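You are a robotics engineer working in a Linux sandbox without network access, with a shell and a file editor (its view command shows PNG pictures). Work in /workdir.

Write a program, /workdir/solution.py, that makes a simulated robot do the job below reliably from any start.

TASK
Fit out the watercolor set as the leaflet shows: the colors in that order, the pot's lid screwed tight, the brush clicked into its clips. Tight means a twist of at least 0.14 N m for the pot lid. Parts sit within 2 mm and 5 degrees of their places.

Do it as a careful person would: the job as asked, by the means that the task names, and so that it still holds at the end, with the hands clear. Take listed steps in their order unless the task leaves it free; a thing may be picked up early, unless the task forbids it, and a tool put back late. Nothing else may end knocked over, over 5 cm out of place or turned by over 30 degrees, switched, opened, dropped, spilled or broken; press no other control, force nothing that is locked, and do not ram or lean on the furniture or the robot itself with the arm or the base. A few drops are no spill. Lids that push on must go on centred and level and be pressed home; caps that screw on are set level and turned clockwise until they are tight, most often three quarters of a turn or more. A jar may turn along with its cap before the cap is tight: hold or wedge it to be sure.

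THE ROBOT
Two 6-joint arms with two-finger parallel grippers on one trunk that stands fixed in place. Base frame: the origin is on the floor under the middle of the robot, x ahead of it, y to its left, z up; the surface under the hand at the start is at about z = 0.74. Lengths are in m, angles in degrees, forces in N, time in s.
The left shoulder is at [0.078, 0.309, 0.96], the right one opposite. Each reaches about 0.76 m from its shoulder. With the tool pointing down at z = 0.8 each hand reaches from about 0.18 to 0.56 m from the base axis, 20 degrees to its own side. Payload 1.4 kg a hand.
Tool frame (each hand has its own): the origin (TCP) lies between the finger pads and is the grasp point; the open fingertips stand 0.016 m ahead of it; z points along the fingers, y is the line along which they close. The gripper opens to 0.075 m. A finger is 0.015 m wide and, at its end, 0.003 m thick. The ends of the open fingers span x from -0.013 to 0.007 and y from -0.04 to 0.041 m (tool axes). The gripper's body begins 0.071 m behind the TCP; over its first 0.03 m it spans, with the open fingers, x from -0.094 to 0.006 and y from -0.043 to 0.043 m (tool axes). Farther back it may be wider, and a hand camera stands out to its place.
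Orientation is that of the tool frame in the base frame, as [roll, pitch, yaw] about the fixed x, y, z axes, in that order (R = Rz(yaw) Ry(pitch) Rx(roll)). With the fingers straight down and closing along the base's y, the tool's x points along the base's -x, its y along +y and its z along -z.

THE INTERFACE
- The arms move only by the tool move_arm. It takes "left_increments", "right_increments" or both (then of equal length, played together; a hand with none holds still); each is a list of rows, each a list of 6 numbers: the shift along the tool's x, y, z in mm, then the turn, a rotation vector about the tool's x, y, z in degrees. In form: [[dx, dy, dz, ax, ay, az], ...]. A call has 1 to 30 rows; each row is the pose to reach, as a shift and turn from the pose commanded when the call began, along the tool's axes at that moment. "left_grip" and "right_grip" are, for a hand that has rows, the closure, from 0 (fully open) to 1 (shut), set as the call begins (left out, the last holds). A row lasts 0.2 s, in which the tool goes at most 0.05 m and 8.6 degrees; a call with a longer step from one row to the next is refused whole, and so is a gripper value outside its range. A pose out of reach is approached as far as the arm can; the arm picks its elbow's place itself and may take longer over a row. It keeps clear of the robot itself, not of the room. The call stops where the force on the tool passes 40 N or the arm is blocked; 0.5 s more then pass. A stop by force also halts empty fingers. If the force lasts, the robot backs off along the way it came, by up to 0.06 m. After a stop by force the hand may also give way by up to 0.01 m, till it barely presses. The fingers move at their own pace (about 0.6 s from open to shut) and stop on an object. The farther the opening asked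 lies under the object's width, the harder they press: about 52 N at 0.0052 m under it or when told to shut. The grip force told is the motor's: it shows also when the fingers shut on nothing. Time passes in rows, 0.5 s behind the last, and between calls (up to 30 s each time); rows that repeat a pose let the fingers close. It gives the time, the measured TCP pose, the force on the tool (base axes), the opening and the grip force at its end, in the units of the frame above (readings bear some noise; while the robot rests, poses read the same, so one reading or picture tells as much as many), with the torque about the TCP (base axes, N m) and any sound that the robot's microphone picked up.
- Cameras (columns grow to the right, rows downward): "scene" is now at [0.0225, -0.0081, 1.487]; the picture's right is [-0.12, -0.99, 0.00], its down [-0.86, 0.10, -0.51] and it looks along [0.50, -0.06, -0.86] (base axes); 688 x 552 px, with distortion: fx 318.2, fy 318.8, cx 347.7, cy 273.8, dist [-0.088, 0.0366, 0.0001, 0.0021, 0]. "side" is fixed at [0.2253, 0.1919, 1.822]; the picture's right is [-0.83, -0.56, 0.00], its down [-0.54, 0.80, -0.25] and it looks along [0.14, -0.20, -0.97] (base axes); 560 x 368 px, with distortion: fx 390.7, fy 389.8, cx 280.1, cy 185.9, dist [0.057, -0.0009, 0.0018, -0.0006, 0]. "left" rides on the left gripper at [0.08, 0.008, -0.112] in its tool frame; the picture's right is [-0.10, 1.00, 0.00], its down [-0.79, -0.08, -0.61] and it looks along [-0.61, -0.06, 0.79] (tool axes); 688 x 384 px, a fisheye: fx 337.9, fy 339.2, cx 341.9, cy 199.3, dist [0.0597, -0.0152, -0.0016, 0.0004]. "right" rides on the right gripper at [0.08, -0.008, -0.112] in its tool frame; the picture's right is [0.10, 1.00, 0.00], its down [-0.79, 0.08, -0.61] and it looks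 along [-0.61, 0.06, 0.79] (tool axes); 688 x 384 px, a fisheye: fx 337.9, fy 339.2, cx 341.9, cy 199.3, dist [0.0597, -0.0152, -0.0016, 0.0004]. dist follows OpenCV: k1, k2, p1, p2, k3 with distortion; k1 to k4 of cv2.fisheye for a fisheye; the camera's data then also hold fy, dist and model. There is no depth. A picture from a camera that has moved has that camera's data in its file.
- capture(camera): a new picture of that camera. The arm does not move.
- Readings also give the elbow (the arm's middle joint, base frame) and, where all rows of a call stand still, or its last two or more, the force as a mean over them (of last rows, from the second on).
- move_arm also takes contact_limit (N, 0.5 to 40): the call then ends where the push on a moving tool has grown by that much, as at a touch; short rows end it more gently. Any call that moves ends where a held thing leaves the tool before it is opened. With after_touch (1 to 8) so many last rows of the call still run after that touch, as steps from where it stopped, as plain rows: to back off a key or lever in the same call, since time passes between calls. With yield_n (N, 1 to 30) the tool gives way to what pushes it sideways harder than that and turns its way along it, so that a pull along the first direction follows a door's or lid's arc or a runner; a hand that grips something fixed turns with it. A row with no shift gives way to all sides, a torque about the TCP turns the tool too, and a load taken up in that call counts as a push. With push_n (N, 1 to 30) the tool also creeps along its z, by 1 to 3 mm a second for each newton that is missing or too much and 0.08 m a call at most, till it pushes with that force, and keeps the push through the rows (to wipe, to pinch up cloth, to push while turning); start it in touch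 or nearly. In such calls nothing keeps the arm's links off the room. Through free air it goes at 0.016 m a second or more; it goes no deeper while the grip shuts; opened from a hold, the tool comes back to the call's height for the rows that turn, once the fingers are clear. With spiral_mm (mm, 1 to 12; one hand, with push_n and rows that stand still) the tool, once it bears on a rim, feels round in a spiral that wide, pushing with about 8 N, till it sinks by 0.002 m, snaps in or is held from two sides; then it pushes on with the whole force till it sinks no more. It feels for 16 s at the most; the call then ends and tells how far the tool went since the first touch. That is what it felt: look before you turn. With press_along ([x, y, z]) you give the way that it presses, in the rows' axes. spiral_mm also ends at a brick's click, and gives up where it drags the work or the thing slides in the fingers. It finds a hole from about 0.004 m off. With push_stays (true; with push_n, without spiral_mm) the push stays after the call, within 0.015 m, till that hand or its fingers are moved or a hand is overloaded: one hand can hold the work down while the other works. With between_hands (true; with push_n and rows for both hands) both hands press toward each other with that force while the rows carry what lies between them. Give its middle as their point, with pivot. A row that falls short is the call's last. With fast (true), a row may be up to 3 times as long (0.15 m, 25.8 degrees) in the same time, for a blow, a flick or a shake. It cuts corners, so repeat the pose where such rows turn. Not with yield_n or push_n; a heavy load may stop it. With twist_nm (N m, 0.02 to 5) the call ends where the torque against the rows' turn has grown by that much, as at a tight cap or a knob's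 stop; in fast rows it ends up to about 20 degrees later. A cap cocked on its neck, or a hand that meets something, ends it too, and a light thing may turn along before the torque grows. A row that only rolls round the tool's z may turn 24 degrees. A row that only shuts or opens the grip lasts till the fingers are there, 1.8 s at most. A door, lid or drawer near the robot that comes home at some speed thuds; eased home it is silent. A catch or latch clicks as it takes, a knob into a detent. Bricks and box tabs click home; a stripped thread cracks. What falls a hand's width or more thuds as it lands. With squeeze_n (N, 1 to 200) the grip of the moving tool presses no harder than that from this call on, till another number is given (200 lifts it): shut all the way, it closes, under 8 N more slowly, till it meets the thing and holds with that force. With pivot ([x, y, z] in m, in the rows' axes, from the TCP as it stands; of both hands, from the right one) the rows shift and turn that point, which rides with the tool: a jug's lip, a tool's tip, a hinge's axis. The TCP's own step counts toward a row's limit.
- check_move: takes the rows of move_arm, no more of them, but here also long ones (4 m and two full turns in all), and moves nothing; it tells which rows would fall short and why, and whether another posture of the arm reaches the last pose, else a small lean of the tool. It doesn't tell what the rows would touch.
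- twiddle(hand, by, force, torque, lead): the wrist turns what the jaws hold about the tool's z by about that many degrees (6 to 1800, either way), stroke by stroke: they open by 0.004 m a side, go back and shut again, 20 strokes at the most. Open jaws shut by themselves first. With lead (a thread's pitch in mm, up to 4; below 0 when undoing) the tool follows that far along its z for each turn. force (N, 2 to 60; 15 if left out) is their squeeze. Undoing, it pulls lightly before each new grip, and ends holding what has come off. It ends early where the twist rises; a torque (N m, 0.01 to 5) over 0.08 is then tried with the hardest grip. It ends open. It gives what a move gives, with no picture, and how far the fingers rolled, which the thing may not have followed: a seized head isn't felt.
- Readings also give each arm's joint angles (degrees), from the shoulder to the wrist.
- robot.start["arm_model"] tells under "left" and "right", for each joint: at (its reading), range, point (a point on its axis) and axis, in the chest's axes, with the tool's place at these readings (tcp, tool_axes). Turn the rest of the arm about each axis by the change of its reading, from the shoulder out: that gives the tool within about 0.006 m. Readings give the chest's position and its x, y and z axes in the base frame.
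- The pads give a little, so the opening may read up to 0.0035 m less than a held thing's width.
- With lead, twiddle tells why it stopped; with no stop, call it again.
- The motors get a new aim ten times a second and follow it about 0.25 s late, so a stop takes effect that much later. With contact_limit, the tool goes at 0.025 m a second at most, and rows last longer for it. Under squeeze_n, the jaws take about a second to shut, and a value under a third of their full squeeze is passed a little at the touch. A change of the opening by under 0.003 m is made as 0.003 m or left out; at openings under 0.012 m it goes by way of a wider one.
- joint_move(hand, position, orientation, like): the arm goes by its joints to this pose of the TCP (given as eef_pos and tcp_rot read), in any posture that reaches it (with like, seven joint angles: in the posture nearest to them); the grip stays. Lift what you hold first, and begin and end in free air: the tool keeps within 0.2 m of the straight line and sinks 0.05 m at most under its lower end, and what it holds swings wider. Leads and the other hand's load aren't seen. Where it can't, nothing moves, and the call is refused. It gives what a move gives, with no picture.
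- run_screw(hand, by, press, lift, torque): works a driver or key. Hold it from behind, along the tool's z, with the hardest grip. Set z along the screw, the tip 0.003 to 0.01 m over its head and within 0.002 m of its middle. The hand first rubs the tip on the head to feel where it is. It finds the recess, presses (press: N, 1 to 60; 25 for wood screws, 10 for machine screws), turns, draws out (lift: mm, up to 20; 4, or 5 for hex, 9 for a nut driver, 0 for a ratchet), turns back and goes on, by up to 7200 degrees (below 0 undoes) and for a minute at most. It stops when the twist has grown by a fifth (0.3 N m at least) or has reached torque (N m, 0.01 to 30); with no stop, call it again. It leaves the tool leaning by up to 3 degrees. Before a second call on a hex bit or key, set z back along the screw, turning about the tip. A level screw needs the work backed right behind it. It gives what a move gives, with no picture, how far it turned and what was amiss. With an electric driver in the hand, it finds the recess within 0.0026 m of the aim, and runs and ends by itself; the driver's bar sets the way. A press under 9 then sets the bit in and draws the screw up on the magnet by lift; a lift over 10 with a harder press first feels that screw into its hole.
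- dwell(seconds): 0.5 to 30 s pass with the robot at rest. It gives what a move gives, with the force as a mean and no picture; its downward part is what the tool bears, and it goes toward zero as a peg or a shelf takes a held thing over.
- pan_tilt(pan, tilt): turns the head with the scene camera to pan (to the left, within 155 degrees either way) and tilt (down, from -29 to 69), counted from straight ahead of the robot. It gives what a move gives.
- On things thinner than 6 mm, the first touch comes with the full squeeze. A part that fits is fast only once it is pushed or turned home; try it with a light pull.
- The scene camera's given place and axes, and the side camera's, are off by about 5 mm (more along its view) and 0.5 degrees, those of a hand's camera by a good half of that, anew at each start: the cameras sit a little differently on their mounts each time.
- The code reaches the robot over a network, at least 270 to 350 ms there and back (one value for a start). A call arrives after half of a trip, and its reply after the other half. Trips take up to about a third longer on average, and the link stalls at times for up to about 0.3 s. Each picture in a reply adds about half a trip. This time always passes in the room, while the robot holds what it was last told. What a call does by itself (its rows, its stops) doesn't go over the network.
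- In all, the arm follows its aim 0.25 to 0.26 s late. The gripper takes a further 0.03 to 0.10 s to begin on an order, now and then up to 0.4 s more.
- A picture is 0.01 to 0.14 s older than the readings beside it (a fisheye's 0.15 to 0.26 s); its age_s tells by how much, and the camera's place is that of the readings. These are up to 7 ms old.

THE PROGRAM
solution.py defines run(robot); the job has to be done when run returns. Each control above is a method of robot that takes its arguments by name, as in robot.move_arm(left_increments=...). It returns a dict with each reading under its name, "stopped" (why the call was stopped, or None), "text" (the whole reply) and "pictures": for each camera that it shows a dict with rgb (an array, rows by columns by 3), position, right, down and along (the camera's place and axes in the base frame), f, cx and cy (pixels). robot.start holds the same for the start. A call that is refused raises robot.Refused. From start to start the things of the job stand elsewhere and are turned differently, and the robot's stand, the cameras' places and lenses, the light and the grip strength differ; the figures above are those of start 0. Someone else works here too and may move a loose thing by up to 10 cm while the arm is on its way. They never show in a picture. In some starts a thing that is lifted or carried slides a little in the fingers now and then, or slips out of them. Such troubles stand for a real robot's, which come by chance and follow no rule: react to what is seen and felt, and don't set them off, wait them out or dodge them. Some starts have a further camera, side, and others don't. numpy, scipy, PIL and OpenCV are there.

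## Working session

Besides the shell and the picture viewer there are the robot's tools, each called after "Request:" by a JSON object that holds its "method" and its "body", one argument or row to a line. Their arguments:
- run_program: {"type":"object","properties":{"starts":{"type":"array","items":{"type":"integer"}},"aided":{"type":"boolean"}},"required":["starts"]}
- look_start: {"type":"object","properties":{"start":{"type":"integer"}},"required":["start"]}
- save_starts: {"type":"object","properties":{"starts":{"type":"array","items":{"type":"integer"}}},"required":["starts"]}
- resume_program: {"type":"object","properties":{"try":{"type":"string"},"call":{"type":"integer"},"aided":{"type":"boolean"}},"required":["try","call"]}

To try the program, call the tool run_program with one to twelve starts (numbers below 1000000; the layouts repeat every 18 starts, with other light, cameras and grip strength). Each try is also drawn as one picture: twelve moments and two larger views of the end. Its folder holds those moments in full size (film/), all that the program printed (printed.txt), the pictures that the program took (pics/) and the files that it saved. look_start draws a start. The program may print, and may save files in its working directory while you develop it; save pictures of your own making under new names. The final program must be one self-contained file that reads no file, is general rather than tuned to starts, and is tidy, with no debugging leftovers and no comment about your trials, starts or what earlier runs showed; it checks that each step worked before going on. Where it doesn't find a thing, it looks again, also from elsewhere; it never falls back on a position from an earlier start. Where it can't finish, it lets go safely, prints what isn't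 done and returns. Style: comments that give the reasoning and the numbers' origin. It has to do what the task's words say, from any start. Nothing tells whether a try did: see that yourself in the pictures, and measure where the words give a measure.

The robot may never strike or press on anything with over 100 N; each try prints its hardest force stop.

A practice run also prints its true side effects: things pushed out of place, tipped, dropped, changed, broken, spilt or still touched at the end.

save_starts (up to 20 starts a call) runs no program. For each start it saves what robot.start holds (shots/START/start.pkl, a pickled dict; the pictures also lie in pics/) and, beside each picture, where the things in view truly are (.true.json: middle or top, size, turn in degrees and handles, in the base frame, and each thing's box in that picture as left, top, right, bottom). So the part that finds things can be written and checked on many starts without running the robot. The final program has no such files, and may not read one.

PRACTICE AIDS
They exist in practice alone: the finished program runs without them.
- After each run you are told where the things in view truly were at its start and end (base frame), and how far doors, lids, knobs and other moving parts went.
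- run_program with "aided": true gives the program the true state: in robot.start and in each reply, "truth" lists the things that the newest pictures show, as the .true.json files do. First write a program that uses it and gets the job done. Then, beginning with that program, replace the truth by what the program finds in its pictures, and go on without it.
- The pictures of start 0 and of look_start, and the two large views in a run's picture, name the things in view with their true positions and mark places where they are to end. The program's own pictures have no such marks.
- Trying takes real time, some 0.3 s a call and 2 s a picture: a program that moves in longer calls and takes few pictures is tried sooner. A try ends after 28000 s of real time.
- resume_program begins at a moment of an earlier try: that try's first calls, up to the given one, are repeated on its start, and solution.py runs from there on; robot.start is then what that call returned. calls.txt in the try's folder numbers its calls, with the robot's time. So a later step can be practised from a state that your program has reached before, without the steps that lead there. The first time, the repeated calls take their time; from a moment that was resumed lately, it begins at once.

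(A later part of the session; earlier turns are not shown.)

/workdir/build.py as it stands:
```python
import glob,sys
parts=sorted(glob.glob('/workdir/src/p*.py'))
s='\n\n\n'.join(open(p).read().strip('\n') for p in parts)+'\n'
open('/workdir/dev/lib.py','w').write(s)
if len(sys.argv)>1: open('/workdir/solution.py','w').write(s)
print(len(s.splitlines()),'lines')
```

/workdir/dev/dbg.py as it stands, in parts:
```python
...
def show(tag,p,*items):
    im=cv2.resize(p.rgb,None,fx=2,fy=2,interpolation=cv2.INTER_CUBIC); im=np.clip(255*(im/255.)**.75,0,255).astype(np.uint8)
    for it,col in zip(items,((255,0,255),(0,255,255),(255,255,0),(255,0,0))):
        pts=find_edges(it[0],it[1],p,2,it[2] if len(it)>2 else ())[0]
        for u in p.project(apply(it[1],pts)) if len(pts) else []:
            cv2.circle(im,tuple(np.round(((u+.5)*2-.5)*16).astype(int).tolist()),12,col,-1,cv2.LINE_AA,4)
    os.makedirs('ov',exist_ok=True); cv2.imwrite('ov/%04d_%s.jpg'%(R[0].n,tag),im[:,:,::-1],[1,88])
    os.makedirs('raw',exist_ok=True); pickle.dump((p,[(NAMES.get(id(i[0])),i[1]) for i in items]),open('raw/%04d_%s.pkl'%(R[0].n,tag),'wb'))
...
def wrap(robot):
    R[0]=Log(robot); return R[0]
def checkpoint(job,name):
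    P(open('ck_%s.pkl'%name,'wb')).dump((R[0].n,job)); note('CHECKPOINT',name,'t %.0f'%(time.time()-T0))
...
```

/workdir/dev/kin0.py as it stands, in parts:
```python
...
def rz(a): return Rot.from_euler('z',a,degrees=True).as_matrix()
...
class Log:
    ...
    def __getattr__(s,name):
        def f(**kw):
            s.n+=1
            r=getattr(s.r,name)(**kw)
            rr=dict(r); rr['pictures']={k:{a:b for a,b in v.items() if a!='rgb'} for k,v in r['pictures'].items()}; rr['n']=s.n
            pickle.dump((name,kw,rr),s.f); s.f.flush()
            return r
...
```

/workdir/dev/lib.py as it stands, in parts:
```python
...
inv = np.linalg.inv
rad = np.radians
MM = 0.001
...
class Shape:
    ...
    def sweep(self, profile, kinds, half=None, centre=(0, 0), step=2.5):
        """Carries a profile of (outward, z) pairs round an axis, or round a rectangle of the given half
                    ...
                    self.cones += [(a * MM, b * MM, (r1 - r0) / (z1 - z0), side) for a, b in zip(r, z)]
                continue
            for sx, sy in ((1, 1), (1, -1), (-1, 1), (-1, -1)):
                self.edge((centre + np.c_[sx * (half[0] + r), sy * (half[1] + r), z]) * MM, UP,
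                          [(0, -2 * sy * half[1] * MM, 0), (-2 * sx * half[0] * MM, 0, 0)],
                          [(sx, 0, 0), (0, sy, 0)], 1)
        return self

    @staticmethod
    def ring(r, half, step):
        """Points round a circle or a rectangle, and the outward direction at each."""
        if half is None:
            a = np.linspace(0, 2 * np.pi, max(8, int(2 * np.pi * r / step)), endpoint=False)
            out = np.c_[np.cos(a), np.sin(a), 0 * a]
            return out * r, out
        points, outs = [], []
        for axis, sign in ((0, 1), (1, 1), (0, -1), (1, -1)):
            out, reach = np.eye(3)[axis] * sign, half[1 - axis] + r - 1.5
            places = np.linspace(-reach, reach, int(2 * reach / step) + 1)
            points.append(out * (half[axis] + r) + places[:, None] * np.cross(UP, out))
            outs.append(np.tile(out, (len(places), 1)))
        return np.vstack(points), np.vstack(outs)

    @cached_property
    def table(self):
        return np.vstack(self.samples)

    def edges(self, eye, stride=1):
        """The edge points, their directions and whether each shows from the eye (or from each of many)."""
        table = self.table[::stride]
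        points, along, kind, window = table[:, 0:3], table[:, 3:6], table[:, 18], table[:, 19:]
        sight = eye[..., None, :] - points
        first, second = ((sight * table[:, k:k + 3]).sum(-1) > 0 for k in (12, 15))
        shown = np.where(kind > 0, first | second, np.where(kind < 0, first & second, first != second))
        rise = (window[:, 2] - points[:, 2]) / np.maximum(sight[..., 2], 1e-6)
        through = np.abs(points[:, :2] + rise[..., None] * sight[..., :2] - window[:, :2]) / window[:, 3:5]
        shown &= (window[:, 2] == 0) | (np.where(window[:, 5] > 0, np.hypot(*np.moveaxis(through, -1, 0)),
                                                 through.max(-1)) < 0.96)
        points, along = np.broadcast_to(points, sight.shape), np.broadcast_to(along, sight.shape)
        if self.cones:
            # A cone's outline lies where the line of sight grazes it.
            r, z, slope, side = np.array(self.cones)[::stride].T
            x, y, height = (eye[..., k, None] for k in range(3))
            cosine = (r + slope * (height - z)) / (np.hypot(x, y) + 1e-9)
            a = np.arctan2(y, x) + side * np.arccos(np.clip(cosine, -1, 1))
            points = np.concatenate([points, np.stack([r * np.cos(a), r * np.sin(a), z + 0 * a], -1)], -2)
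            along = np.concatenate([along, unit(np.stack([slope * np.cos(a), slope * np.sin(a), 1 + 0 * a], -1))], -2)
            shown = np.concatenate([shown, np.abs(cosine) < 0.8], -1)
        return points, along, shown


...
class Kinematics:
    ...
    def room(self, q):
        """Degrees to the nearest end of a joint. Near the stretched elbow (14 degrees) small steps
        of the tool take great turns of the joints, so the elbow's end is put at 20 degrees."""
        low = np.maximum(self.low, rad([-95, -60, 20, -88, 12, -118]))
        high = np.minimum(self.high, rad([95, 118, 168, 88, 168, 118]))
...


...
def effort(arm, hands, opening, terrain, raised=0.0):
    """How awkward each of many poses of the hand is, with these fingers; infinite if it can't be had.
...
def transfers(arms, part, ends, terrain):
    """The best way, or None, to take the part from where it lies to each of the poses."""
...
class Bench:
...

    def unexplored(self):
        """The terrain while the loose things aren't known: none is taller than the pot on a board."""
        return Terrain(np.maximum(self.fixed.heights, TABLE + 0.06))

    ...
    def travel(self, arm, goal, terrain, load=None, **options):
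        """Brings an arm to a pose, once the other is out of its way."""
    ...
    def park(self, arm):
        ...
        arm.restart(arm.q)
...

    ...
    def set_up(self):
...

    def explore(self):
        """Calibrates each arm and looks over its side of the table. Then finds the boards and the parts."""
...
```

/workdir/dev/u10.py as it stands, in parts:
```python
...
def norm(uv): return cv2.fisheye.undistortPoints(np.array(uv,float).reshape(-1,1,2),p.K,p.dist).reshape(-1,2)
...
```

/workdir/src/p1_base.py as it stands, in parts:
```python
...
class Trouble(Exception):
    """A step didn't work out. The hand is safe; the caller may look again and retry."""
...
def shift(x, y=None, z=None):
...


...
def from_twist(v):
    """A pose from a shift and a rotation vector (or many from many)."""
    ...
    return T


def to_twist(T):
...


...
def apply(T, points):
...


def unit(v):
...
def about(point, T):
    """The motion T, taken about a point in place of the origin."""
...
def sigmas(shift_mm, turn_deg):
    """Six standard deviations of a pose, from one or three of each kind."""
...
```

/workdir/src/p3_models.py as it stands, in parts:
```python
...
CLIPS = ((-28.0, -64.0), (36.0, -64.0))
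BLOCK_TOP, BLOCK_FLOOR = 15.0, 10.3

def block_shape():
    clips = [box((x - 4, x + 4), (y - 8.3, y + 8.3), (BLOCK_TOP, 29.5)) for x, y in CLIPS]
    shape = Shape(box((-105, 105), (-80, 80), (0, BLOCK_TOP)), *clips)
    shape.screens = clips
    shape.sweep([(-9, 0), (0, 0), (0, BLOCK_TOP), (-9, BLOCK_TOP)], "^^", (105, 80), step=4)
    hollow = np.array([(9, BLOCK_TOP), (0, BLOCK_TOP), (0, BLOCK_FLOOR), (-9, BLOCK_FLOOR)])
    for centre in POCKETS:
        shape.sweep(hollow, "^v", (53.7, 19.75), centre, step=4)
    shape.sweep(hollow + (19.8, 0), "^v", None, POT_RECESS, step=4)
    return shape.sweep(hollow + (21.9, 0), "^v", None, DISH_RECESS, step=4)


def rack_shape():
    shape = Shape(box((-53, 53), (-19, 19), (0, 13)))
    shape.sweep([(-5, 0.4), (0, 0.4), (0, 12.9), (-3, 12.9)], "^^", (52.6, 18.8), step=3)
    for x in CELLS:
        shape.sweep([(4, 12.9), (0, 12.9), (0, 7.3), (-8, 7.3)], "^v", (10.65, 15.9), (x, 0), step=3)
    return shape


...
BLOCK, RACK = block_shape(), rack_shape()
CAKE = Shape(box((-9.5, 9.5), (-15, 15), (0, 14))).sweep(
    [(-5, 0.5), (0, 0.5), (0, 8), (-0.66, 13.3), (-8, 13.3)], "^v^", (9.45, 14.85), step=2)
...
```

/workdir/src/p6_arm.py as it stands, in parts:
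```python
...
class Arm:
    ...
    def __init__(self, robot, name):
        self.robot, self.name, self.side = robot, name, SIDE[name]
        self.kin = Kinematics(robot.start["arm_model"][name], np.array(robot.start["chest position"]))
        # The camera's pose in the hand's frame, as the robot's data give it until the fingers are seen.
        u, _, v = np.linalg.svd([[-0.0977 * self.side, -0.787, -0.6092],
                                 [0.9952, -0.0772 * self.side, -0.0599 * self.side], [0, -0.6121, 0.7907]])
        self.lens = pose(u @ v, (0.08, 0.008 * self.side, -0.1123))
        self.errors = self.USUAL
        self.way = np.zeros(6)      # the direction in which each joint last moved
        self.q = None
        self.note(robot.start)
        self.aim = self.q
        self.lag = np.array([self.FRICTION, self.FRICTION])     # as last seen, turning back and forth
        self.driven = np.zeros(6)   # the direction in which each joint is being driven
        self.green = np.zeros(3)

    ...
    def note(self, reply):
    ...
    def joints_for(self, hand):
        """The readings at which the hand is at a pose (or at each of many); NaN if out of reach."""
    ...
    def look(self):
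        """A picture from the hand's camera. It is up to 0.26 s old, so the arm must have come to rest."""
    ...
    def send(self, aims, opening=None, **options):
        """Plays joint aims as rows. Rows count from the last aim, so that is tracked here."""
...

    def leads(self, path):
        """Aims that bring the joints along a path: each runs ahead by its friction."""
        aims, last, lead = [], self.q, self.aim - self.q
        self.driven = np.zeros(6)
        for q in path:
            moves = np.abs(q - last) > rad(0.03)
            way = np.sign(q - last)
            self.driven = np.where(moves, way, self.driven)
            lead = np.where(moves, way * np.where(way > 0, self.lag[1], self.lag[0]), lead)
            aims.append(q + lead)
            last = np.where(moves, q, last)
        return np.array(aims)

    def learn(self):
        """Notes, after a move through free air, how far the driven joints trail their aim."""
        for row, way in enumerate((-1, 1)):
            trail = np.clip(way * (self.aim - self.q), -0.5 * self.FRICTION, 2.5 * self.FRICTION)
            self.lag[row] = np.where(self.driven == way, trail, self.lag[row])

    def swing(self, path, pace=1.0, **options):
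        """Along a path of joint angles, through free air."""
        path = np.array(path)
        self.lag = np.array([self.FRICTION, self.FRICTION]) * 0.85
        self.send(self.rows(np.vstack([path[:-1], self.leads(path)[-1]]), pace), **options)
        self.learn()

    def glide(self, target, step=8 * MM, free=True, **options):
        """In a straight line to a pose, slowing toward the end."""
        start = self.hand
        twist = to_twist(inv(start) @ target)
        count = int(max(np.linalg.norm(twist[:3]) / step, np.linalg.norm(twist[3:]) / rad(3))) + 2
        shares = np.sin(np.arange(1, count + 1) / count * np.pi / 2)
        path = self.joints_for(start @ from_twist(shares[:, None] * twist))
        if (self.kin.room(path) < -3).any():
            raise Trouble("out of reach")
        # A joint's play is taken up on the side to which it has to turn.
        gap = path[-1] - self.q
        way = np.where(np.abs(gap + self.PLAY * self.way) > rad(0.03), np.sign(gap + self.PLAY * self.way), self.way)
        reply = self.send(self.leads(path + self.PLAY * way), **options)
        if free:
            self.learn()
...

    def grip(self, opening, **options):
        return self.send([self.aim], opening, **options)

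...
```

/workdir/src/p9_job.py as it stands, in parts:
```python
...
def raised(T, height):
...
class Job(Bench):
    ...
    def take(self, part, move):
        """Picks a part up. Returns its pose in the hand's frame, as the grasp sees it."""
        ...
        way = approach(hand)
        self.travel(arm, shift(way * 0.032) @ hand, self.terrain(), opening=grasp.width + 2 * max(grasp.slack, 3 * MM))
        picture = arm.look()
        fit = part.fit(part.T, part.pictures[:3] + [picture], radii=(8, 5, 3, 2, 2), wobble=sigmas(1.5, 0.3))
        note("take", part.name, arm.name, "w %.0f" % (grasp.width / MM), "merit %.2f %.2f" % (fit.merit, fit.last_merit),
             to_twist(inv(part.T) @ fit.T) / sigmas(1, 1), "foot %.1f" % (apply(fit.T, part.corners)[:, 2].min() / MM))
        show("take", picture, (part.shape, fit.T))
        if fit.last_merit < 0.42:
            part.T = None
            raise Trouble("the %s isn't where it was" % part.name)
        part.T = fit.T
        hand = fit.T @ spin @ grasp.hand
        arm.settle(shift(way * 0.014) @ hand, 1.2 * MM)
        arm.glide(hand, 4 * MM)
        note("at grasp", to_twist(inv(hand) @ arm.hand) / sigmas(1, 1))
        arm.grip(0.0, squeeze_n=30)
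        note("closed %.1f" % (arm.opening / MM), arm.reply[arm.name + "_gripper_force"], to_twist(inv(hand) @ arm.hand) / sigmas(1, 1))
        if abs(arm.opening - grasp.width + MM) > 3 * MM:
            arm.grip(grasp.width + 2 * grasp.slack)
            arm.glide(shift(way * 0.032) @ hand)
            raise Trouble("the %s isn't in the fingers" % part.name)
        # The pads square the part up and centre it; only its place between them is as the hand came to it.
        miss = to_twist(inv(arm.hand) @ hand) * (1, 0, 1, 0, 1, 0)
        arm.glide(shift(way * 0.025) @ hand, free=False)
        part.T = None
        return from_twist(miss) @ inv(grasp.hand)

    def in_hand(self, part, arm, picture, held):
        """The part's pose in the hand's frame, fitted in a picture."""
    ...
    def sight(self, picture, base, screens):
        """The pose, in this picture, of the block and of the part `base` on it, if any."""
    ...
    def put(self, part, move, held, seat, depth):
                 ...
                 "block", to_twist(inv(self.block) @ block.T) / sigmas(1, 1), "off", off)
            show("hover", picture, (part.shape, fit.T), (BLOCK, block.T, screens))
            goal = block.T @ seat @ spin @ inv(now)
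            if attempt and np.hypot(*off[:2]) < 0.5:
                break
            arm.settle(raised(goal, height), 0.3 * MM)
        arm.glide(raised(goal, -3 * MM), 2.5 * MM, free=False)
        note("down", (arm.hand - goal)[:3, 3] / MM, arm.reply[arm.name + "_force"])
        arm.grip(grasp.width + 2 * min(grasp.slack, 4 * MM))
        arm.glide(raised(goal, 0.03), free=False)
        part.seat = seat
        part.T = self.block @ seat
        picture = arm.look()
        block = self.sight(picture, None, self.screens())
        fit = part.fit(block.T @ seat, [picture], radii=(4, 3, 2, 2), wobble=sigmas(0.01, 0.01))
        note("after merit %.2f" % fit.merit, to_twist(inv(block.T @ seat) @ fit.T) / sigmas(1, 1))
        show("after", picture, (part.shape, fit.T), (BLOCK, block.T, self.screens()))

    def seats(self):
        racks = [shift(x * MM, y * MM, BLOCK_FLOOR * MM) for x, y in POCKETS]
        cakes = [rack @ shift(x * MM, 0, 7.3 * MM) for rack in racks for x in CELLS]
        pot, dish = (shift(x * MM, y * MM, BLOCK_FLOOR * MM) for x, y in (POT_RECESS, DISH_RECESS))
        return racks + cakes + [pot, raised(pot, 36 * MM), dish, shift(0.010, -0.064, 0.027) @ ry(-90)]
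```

```bash
cd /workdir && python - <<'E'
s=open('src/p6_arm.py').read()
a=s.index('    def leads'); b=s.index('    def grip')
s=s[:a]+'''    def leads(self, path):
        """Aims that bring the joints along a path: each runs ahead by its friction."""
        aims, last, lead = [], self.q, self.aim - self.q
        self.run = np.zeros(6)
        for q in path:
            gap = np.where(np.abs(q - last) > rad(0.07), q - last, 0)
            self.run = np.where(gap * self.run < 0, 0, self.run) + gap
            lead = np.where(gap > 0, self.lag[1], np.where(gap < 0, -self.lag[0], lead))
            last = last + gap
            aims.append(last + lead)
        return np.array(aims)

    def learn(self, trust):
        """Notes, after a move through free air, how far the joints that had a run-up trail their aim."""
        for row, way in enumerate((-1, 1)):
            trail = np.clip(way * (self.aim - self.q), -self.FRICTION, 2.5 * self.FRICTION)
            self.lag[row] += trust * (way * self.run > rad(0.5)) * (trail - self.lag[row])

    def swing(self, path, pace=1.0, **options):
        """Along a path of joint angles, through free air."""
        path = np.array(path)
        rows = self.rows(np.vstack([path[:-1], self.leads(path)[-1]]), pace)
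        self.send(np.vstack([rows, rows[-1]]), **options)
        self.learn(0.35)

    def glide(self, *poses, step=6 * MM, **options):
        """In straight lines through the poses, by about a step to a row."""
        line = [self.hand]
        for target in poses:
            twist = to_twist(inv(line[-1]) @ target)
            count = int(np.hypot(np.linalg.norm(twist[:3]), 0.05 * np.linalg.norm(twist[3:])) / step) + 1
            line += list(line[-1] @ from_twist(np.arange(1, count + 1)[:, None] / count * twist))
        path = self.joints_for(np.array(line[1:]))
        if (self.kin.room(path) < -4).any():
            raise Trouble("out of reach")
        # The path is that of the links, which trail the motors by the play.
        links = np.vstack([self.q - self.PLAY * self.way, path])
        ways = [self.way]
        for gap in np.diff(links, axis=0):
            ways.append(np.where(np.abs(gap) > rad(0.03), np.sign(gap), ways[-1]))
        aims = self.leads(path + self.PLAY * ways[1:])
        return self.send(np.vstack([aims, aims[-1]]), **options)

    def settle(self, target, way, sideways, lengthways):
        """Comes to a pose from the direction `way`. The joints stick and then jump by half a degree, so a
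        miss can't be made up from rest: the hand backs off and comes again, knowing how they trail."""
        for _ in range(4):
            self.glide(shift(way * 0.014) @ target, target, step=5 * MM)
            self.learn(0.9)
            miss = (self.hand - target)[:3, 3]
            note("settle", miss / MM)
            if np.linalg.norm(miss - way * (miss @ way)) < sideways and abs(miss @ way) < lengthways:
                break

'''+s[b:]
s=s.replace('''        self.driven = np.zeros(6)   # the direction in which each joint is being driven
''','''        self.run = np.zeros(6)      # how far each joint has been driven since it last turned round
''')
open('src/p6_arm.py','w').write(s)

s=open('src/p3_models.py').read()
s=s.replace("BLOCK_TOP, BLOCK_FLOOR = 15.0, 10.3","BLOCK_TOP, BLOCK_FLOOR, RACK_FLOOR = 16.5, 12.3, 8.3")
s=s.replace("shape.sweep([(-9, 0), (0, 0), (0, BLOCK_TOP)","shape.sweep([(-9, 1.5), (0, 1.5), (0, BLOCK_TOP)")
s=s.replace("(0, 7.3), (-8, 7.3)]","(0, RACK_FLOOR), (-8, RACK_FLOOR)]")
open('src/p3_models.py','w').write(s)

s=open('src/p9_job.py').read()
s=s.replace('''        arm.settle(shift(way * 0.014) @ hand, 1.2 * MM)
        arm.glide(hand, 4 * MM)
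''','''        arm.settle(hand, way, 2.5 * MM, 1.2 * MM)
''')
s=s.replace("        arm.glide(shift(way * 0.025) @ hand, free=False)\n        part.T = None\n","        part.T = None\n")
a=s.index('    def put'); b=s.index('        arm.grip(grasp.width + 2 * min')
s=s[:a]+'''    @staticmethod
    def slant(part, side, tilt, across, height):
        """The part's pose in its seat's frame: a share of its full tilt, with the corner on that side
        lowest; moved toward that side and lifted (mm). In full the far edges are 3.3 mm higher."""
        half = part.corners[part.corners[:, 2] < MM, :2].max(0)
        square = part.shape in (CAKE, RACK)
        side = np.array(side) if square else unit(np.array(side))
        x, y = side * np.maximum(1.65 * MM / half, rad(2.5)) * tilt
        return shift(np.r_[side * across, height] * MM) @ about(np.r_[side * half, 0], from_twist(np.array([0, 0, 0, -y, x, 0])))

    def put(self, part, move, held, seat):
        """Sets the part into its seat (block's frame). The hollows leave under 1 mm a side and have no
        lead-in, and the arm can't be aimed that well. So the part comes corner first, sloping down toward
        the hollow's corner till the walls stop it, and is levelled there: that catches 2.5 mm either way."""
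        arm, grasp = move.arm, move.grasp
        spin = inv(self.block @ seat) @ move.end
        terrain = self.terrain()
        sides = [(1, 1), (1, -1)] + [(-1, 1), (-1, -1)] * (part.shape is not CAKE)
        starts = np.array([self.block @ seat @ self.slant(part, side, 1, -4.5, 7) @ spin @ inv(held) for side in sides])
        costs = effort(arm, starts, grasp.width, terrain, 5 * MM)
        side = sides[costs.argmin()]
        note("put", side, costs)
        self.travel(arm, raised(starts[costs.argmin()], 12 * MM), terrain, apply(held, part.corners))
        picture = arm.look()
        fit = self.in_hand(part, arm, picture, held)
        screens = self.screens() + [(fit.T, solid) for solid in part.shape.solids]
        block = self.sight(picture, None, screens)
        now = inv(arm.hand) @ fit.T
        note("hover merit %.2f %.2f block %.2f/%d" % (fit.support, fit.merit, block.support, block.seen), "held", to_twist(now @ inv(held)) / sigmas(1, 1),
             "block", to_twist(inv(self.block) @ block.T) / sigmas(1, 1))
        show("hover", picture, (part.shape, fit.T), (BLOCK, block.T, screens))
        goal = block.T @ seat @ spin @ inv(now)
        path = [block.T @ seat @ self.slant(part, side, *key) @ spin @ inv(now)
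                for key in ((1, -6, 13), (1, -4.5, 7), (1, 4, -1.5), (1, 7, -4), (0, 5, -5), (0, 0, -4))]
        arm.glide(*path, step=2.5 * MM)
        note("down", to_twist(inv(block.T @ seat @ spin) @ arm.hand @ now) / sigmas(1, 1), arm.reply[arm.name + "_force"])
        picture = arm.look()
        fit = self.in_hand(part, arm, picture, now)
        block = self.sight(picture, None, screens)
        note("seen", to_twist(inv(block.T @ seat @ spin) @ fit.T) / sigmas(1, 1))
        show("down", picture, (part.shape, fit.T), (BLOCK, block.T, screens))
'''+s[b:]
s=s.replace("arm.glide(raised(goal, 0.03), free=False)","arm.glide(raised(goal, 0.03))").replace("7.3 * MM","RACK_FLOOR * MM")
open('src/p9_job.py','w').write(s)

s=open('dev/dbg.py').read()
s+='''
def true(job,part):
    """nearest true thing of that kind, in the true block frame"""
    tr=R[0].last.get('truth')
    if not tr: return
    b=[t for t in tr if 'block' in t['name']]
    if not b: return
    b=b[0]; B=shift(*b['centre'][:2],.74)@rz(b['yaw']); want=apply(part.seat,part.middle)
    c=[(apply(inv(B),np.array(t['centre']))-want,t) for t in tr if part.name.split()[-1] in t['name'].split()[-1]]
    if c:
        d,t=min(c,key=lambda e:np.linalg.norm(e[0])); note('TRUE',part.name,d*1e3,'tilt',t['tilt'],'yaw',(t['yaw']-b['yaw']+90)%180-90,t['foot_top_z'],'block',b['centre'],b['yaw'])
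'''
open('dev/dbg.py','w').write(s)
s=open('dev/kin0.py').read()
s=s.replace("            rr=dict(r);","            s.last=r; rr=dict(r);")
open('dev/kin0.py','w').write(s)
E
cat > solution.py <<'E'
import sys; sys.path.insert(0,'/workdir/dev')
from dbg import *
def run(robot):
    job=Job(wrap(robot)); job.set_up(); job.explore(); checkpoint(job,'explored')
    note([(p.name[:3],None if p.T is None else (p.centre*1e3).round()) for p in job.parts])
    for i in (0,1,2,3,4,5,6,7,10,12):
        part=job.parts[i]; seat=job.seats()[i]
        if part.T is None: continue
        move=transfers(job.arms,part,(job.block@seat)[None],job.terrain(part))[0]
        if move is None:
            note('no direct',part.name)
            if i==0: break
            continue
        if i in(6,7) and job.parts[1].seat is None: continue
        try:
            held=job.take(part,move); job.put(part,move,held,seat); true(job,part)
        except Trouble as e: note('TROUBLE',e)
        checkpoint(job,'p%d'%i)
    if job.busy: job.park(job.busy)
E
python build.py
```

```text
1555 lines
```

Request:
{"method": "run_program", "body": {
  "starts": [3,4,8,17],
  "aided": true
}}

```text
start 3: the program ran to its end; ended at 410 s after 195 calls; force stops 0; side effects: none; picture: runs/011_start3/film.png
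truly, at the start (base frame, m): paint set block middle [0.461, -0.051, 0.755], turned 102.0 degrees; pan rack middle [0.468, 0.209, 0.754], turned 93.0 degrees; pan rack middle [0.587, 0.284, 0.753], turned 167.0 degrees; watercolor cake middle [0.409, 0.179, 0.755], turned -92.0 degrees; watercolor cake middle [0.645, 0.104, 0.747], turned 122.0 degrees; watercolor cake middle [0.411, 0.262, 0.755], turned 163.0 degrees; watercolor cake middle [0.264, 0.158, 0.747], turned -133.0 degrees; watercolor cake middle [0.314, 0.042, 0.747], turned -175.0 degrees; watercolor cake middle [0.312, -0.031, 0.747], turned 90.0 degrees; watercolor cake middle [0.418, 0.334, 0.747], turned 135.0 degrees; watercolor cake middle [0.32, -0.14, 0.747], turned -140.0 degrees; water pot middle [0.619, -0.183, 0.763], turned -123.0 degrees; mixing dish middle [0.435, -0.326, 0.757], turned 178.0 degrees; pot lid middle [0.298, -0.393, 0.746], turned -165.0 degrees; travel brush middle [0.375, -0.285, 0.761], turned -90.0 degrees; pan board middle [0.442, 0.206, 0.744], turned -89.0 degrees
truly, at the end (base frame, m): paint set block middle [0.461, -0.051, 0.755], turned 102.0 degrees; pan rack middle [0.426, -0.096, 0.759], turned 102.0 degrees; pan rack middle [0.485, -0.084, 0.759], turned 102.0 degrees; watercolor cake middle [0.433, -0.134, 0.768], turned -78.0 degrees; watercolor cake middle [0.428, -0.109, 0.768], turned 101.0 degrees; watercolor cake middle [0.423, -0.085, 0.768], turned 102.0 degrees; watercolor cake middle [0.418, -0.06, 0.768], turned 101.0 degrees; watercolor cake middle [0.492, -0.121, 0.768], turned -78.0 degrees; watercolor cake middle [0.487, -0.096, 0.768], turned 102.0 degrees; watercolor cake middle [0.418, 0.334, 0.747], turned 135.0 degrees; watercolor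 cake middle [0.32, -0.14, 0.747], turned -140.0 degrees; water pot middle [0.619, -0.183, 0.763], turned -123.0 degrees; mixing dish middle [0.467, 0.019, 0.762], turned -132.0 degrees; pot lid middle [0.298, -0.393, 0.746], turned -165.0 degrees; travel brush middle [0.375, -0.285, 0.761], turned -90.0 degrees; yellow t-shirt middle [0.472, -0.573, 0.762], its own corners (two of the hem, then the upper outer ends) [[0.421, -0.58, 0.745], [0.44, -0.571, 0.742], [0.51, -0.63, 0.741], [0.388, -0.495, 0.741]], the middle of its top edge [0.52, -0.529, 0.742], 22% lying open

start 4: the program ran to its end; ended at 383 s after 166 calls; force stops 0; side effects: none; picture: runs/011_start4/film.png
truly, at the start (base frame, m): paint set block middle [0.405, -0.085, 0.755], turned 83.0 degrees; pan rack middle [0.438, 0.161, 0.754], turned -89.0 degrees; pan rack middle [0.485, 0.288, 0.752], turned -13.0 degrees; watercolor cake middle [0.364, 0.134, 0.755], turned -92.0 degrees; watercolor cake middle [0.382, 0.079, 0.755], turned 27.0 degrees; watercolor cake middle [0.364, 0.186, 0.755], turned -86.0 degrees; watercolor cake middle [0.274, 0.105, 0.755], turned 167.0 degrees; watercolor cake middle [0.523, 0.081, 0.755], turned 170.0 degrees; watercolor cake middle [0.504, 0.18, 0.755], turned -31.0 degrees; watercolor cake middle [0.377, 0.26, 0.755], turned -157.0 degrees; watercolor cake middle [0.571, 0.014, 0.747], turned -174.0 degrees; water pot middle [0.558, -0.26, 0.758], turned 95.0 degrees; mixing dish middle [0.378, -0.319, 0.757], turned 116.0 degrees; pot lid middle [0.237, -0.316, 0.746], turned -109.0 degrees; travel brush middle [0.325, -0.335, 0.761], turned -90.0 degrees; pan board middle [0.398, 0.16, 0.744], turned -89.0 degrees
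truly, at the end (base frame, m): paint set block middle [0.405, -0.084, 0.755], turned 83.0 degrees; pan rack middle [0.434, -0.117, 0.764], turned -87.0 degrees; pan rack middle [0.356, -0.116, 0.759], turned -97.0 degrees; watercolor cake middle [0.364, 0.134, 0.755], turned -92.0 degrees; watercolor cake middle [0.355, -0.129, 0.768], turned 83.0 degrees; watercolor cake middle [0.358, -0.104, 0.768], turned -97.0 degrees; watercolor cake middle [0.361, -0.079, 0.768], turned -97.0 degrees; watercolor cake middle [0.523, 0.081, 0.755], turned 170.0 degrees; watercolor cake middle [0.504, 0.18, 0.755], turned -31.0 degrees; watercolor cake middle [0.377, 0.26, 0.755], turned -157.0 degrees; watercolor cake middle [0.571, 0.014, 0.747], turned -174.0 degrees; water pot middle [0.558, -0.26, 0.758], turned 95.0 degrees; mixing dish middle [0.433, -0.021, 0.762], turned 163.0 degrees; pot lid middle [0.237, -0.316, 0.746], turned -109.0 degrees; travel brush middle [0.325, -0.335, 0.761], turned -90.0 degrees; yellow t-shirt middle [0.422, -0.623, 0.762], its own corners (two of the hem, then the upper outer ends) [[0.371, -0.63, 0.745], [0.39, -0.621, 0.742], [0.46, -0.68, 0.741], [0.338, -0.545, 0.741]], the middle of its top edge [0.47, -0.579, 0.742], 22% lying open

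start 8: the program ran to its end; ended at 391 s after 182 calls; force stops 0; side effects: none; picture: runs/011_start8/film.png
truly, at the start (base frame, m): paint set block middle [0.432, -0.013, 0.755], turned -97.0 degrees; pan rack middle [0.44, 0.253, 0.754], turned -90.0 degrees; pan rack middle [0.566, -0.163, 0.746], turned -1.0 degrees; watercolor cake middle [0.392, 0.227, 0.755], turned -175.0 degrees; watercolor cake middle [0.623, 0.168, 0.747], turned 50.0 degrees; watercolor cake middle [0.366, 0.279, 0.755], turned -87.0 degrees; watercolor cake middle [0.229, 0.232, 0.747], turned 68.0 degrees; watercolor cake middle [0.235, -0.108, 0.747], turned -132.0 degrees; watercolor cake middle [0.292, -0.014, 0.747], turned -108.0 degrees; watercolor cake middle [0.393, 0.359, 0.755], turned 6.0 degrees; watercolor cake middle [0.307, 0.237, 0.755], turned -176.0 degrees; water pot middle [0.579, -0.265, 0.763], turned -91.0 degrees; mixing dish middle [0.351, -0.242, 0.757], turned -143.0 degrees; pot lid middle [0.532, -0.393, 0.746], turned -3.0 degrees; travel brush middle [0.3, -0.273, 0.761], turned -87.0 degrees; pan board middle [0.4, 0.253, 0.744], turned -90.0 degrees
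truly, at the end (base frame, m): paint set block middle [0.432, -0.013, 0.755], turned -97.0 degrees; pan rack middle [0.42, 0.027, 0.759], turned -97.0 degrees; pan rack middle [0.484, 0.02, 0.762], turned 83.0 degrees; watercolor cake middle [0.486, 0.056, 0.773], turned -99.0 degrees; watercolor cake middle [0.623, 0.168, 0.747], turned 50.0 degrees; watercolor cake middle [0.472, -0.016, 0.775], turned 173.0 degrees; watercolor cake middle [0.474, -0.054, 0.767], turned -92.0 degrees; watercolor cake middle [0.424, 0.064, 0.768], turned 83.0 degrees; watercolor cake middle [0.263, 0.072, 0.747], turned -109.0 degrees; watercolor cake middle [0.393, 0.359, 0.755], turned 6.0 degrees; watercolor cake middle [0.307, 0.237, 0.755], turned -176.0 degrees; water pot middle [0.468, -0.083, 0.776], turned 92.0 degrees; mixing dish middle [0.404, -0.076, 0.762], turned 14.0 degrees; pot lid middle [0.532, -0.393, 0.746], turned -3.0 degrees; travel brush middle [0.3, -0.273, 0.761], turned -87.0 degrees; yellow t-shirt middle [0.422, -0.523, 0.762], its own corners (two of the hem, then the upper outer ends) [[0.371, -0.53, 0.745], [0.39, -0.521, 0.742], [0.46, -0.58, 0.741], [0.338, -0.445, 0.741]], the middle of its top edge [0.47, -0.479, 0.742], 22% lying open

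start 17: the program ran to its end; ended at 390 s after 174 calls; force stops 0; side effects: none; picture: runs/011_start17/film.png
truly, at the start (base frame, m): paint set block middle [0.409, -0.101, 0.755], turned 15.0 degrees; pan rack middle [0.44, 0.153, 0.754], turned -90.0 degrees; pan rack middle [0.558, 0.163, 0.752], turned -4.0 degrees; watercolor cake middle [0.366, 0.127, 0.755], turned -93.0 degrees; watercolor cake middle [0.53, 0.252, 0.755], turned -177.0 degrees; watercolor cake middle [0.366, 0.179, 0.755], turned -87.0 degrees; watercolor cake middle [0.525, 0.093, 0.755], turned -50.0 degrees; watercolor cake middle [0.228, -0.05, 0.747], turned 20.0 degrees; watercolor cake middle [0.247, 0.126, 0.747], turned 177.0 degrees; watercolor cake middle [0.416, 0.278, 0.747], turned 74.0 degrees; watercolor cake middle [0.309, 0.305, 0.747], turned -129.0 degrees; water pot middle [0.607, -0.221, 0.763], turned 94.0 degrees; mixing dish middle [0.409, -0.318, 0.757], turned 41.0 degrees; pot lid middle [0.554, -0.443, 0.746], turned 150.0 degrees; travel brush middle [0.303, -0.36, 0.761], turned -80.0 degrees; pan board middle [0.4, 0.153, 0.744], turned -90.0 degrees
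truly, at the end (base frame, m): paint set block middle [0.409, -0.1, 0.755], turned 15.0 degrees; pan rack middle [0.455, 0.077, 0.754], turned -76.0 degrees; pan rack middle [0.377, -0.132, 0.762], turned 15.0 degrees; watercolor cake middle [0.323, -0.078, 0.76], turned -164.0 degrees; watercolor cake middle [0.348, -0.072, 0.76], turned 13.0 degrees; watercolor cake middle [0.374, -0.063, 0.76], turned 15.0 degrees; watercolor cake middle [0.511, 0.064, 0.755], turned -53.0 degrees; watercolor cake middle [0.339, -0.141, 0.773], turned 12.0 degrees; watercolor cake middle [0.364, -0.131, 0.773], turned -167.0 degrees; watercolor cake middle [0.416, 0.278, 0.747], turned 74.0 degrees; watercolor cake middle [0.309, 0.305, 0.747], turned -129.0 degrees; water pot middle [0.607, -0.221, 0.763], turned 94.0 degrees; mixing dish middle [0.478, -0.102, 0.762], turned -90.0 degrees; pot lid middle [0.554, -0.443, 0.746], turned 150.0 degrees; travel brush middle [0.303, -0.36, 0.761], turned -80.0 degrees; yellow t-shirt middle [0.422, -0.623, 0.762], its own corners (two of the hem, then the upper outer ends) [[0.371, -0.63, 0.745], [0.39, -0.621, 0.742], [0.46, -0.68, 0.741], [0.338, -0.545, 0.741]], the middle of its top edge [0.47, -0.579, 0.742], 22% lying open
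```

```bash
cd /workdir && ls && wc -l src/*.py && cat solution.py && cat dev/dbg.py 2>/dev/null || cat dbg.py
```

```text
build.py
dev
pics
runs
shots
solution.py
src
start0
tmp
  243 src/p1_base.py
  247 src/p2_shape.py
   74 src/p3_models.py
   40 src/p3b_grasps.py
   67 src/p4_find.py
  194 src/p4b_parts.py
   73 src/p5_kin.py
  192 src/p6_arm.py
  108 src/p7_terrain.py
   60 src/p7b_plan.py
  125 src/p8_bench.py
  112 src/p9_job.py
 1535 total
import sys; sys.path.insert(0,'/workdir/dev')
from dbg import *
def run(robot):
    job=Job(wrap(robot)); job.set_up(); job.explore(); checkpoint(job,'explored')
    note([(p.name[:3],None if p.T is None else (p.centre*1e3).round()) for p in job.parts])
    for i in (0,1,2,3,4,5,6,7,10,12):
        part=job.parts[i]; seat=job.seats()[i]
        if part.T is None: continue
        move=transfers(job.arms,part,(job.block@seat)[None],job.terrain(part))[0]
        if move is None:
            note('no direct',part.name)
            if i==0: break
            continue
        if i in(6,7) and job.parts[1].seat is None: continue
        try:
            held=job.take(part,move); job.put(part,move,held,seat); true(job,part)
        except Trouble as e: note('TROUBLE',e)
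        checkpoint(job,'p%d'%i)
    if job.busy: job.park(job.busy)
"""development harness: logging, overlays, checkpoints"""
import lib, pickle, cv2, numpy as np, time, copyreg, os
from lib import *
from kin0 import Log
np.set_printoptions(precision=1,suppress=True,linewidth=220)
F=open('notes.txt','a'); R=[None]; T0=time.time()
def note(*w):
    print('[%d]'%(R[0].n if R[0] else 0),*w,file=F,flush=True)
def show(tag,p,*items):
    im=cv2.resize(p.rgb,None,fx=2,fy=2,interpolation=cv2.INTER_CUBIC); im=np.clip(255*(im/255.)**.75,0,255).astype(np.uint8)
    for it,col in zip(items,((255,0,255),(0,255,255),(255,255,0),(255,0,0))):
        pts=find_edges(it[0],it[1],p,2,it[2] if len(it)>2 else ())[0]
        for u in p.project(apply(it[1],pts)) if len(pts) else []:
            cv2.circle(im,tuple(np.round(((u+.5)*2-.5)*16).astype(int).tolist()),12,col,-1,cv2.LINE_AA,4)
    os.makedirs('ov',exist_ok=True); cv2.imwrite('ov/%04d_%s.jpg'%(R[0].n,tag),im[:,:,::-1],[1,88])
    os.makedirs('raw',exist_ok=True); pickle.dump((p,[(NAMES.get(id(i[0])),i[1]) for i in items]),open('raw/%04d_%s.pkl'%(R[0].n,tag),'wb'))
NAMES={id(getattr(lib,n)):n for n in('BLOCK','RACK','CAKE','POT','LID','DISH','BRUSH')}
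lib.note=note; lib.show=show
def _get(p): return {k:v for k,v in p.__dict__.items() if k not in('smooth','grain','open_view')}
def _set(p,d): p.__dict__.update(d); p.smooth=cv2.GaussianBlur(p.rgb.astype(np.float32),(0,0),.6)
Picture.__getstate__=_get; Picture.__setstate__=_set
class P(pickle.Pickler):
    def persistent_id(s,o):
        if isinstance(o,Log): return 'robot'
        return NAMES.get(id(o))
class Un(pickle.Unpickler):
    def persistent_load(s,k): return R[0] if k=='robot' else getattr(lib,k)
def wrap(robot):
    R[0]=Log(robot); return R[0]
def checkpoint(job,name):
    P(open('ck_%s.pkl'%name,'wb')).dump((R[0].n,job)); note('CHECKPOINT',name,'t %.0f'%(time.time()-T0))
def restore(path):
    n,job=Un(open(path,'rb')).load()
    if R[0]: R[0].n=n
    for old,new in zip(job.parts,make_parts()):
        for k,v in new.__dict__.items():
            if k in('grasps','symmetries','lying','paint','corners','middle','radius') or k not in old.__dict__: setattr(old,k,v)
    return job

def true(job,part):
    """nearest true thing of that kind, in the true block frame"""
    tr=R[0].last.get('truth')
    if not tr: return
    b=[t for t in tr if 'block' in t['name']]
    if not b: return
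    b=b[0]; B=shift(*b['centre'][:2],.74)@rz(b['yaw']); want=apply(part.seat,part.middle)
    c=[(apply(inv(B),np.array(t['centre']))-want,t) for t in tr if part.name.split()[-1] in t['name'].split()[-1]]
    if c:
        d,t=min(c,key=lambda e:np.linalg.norm(e[0])); note('TRUE',part.name,d*1e3,'tilt',t['tilt'],'yaw',(t['yaw']-b['yaw']+90)%180-90,t['foot_top_z'],'block',b['centre'],b['yaw'])
```

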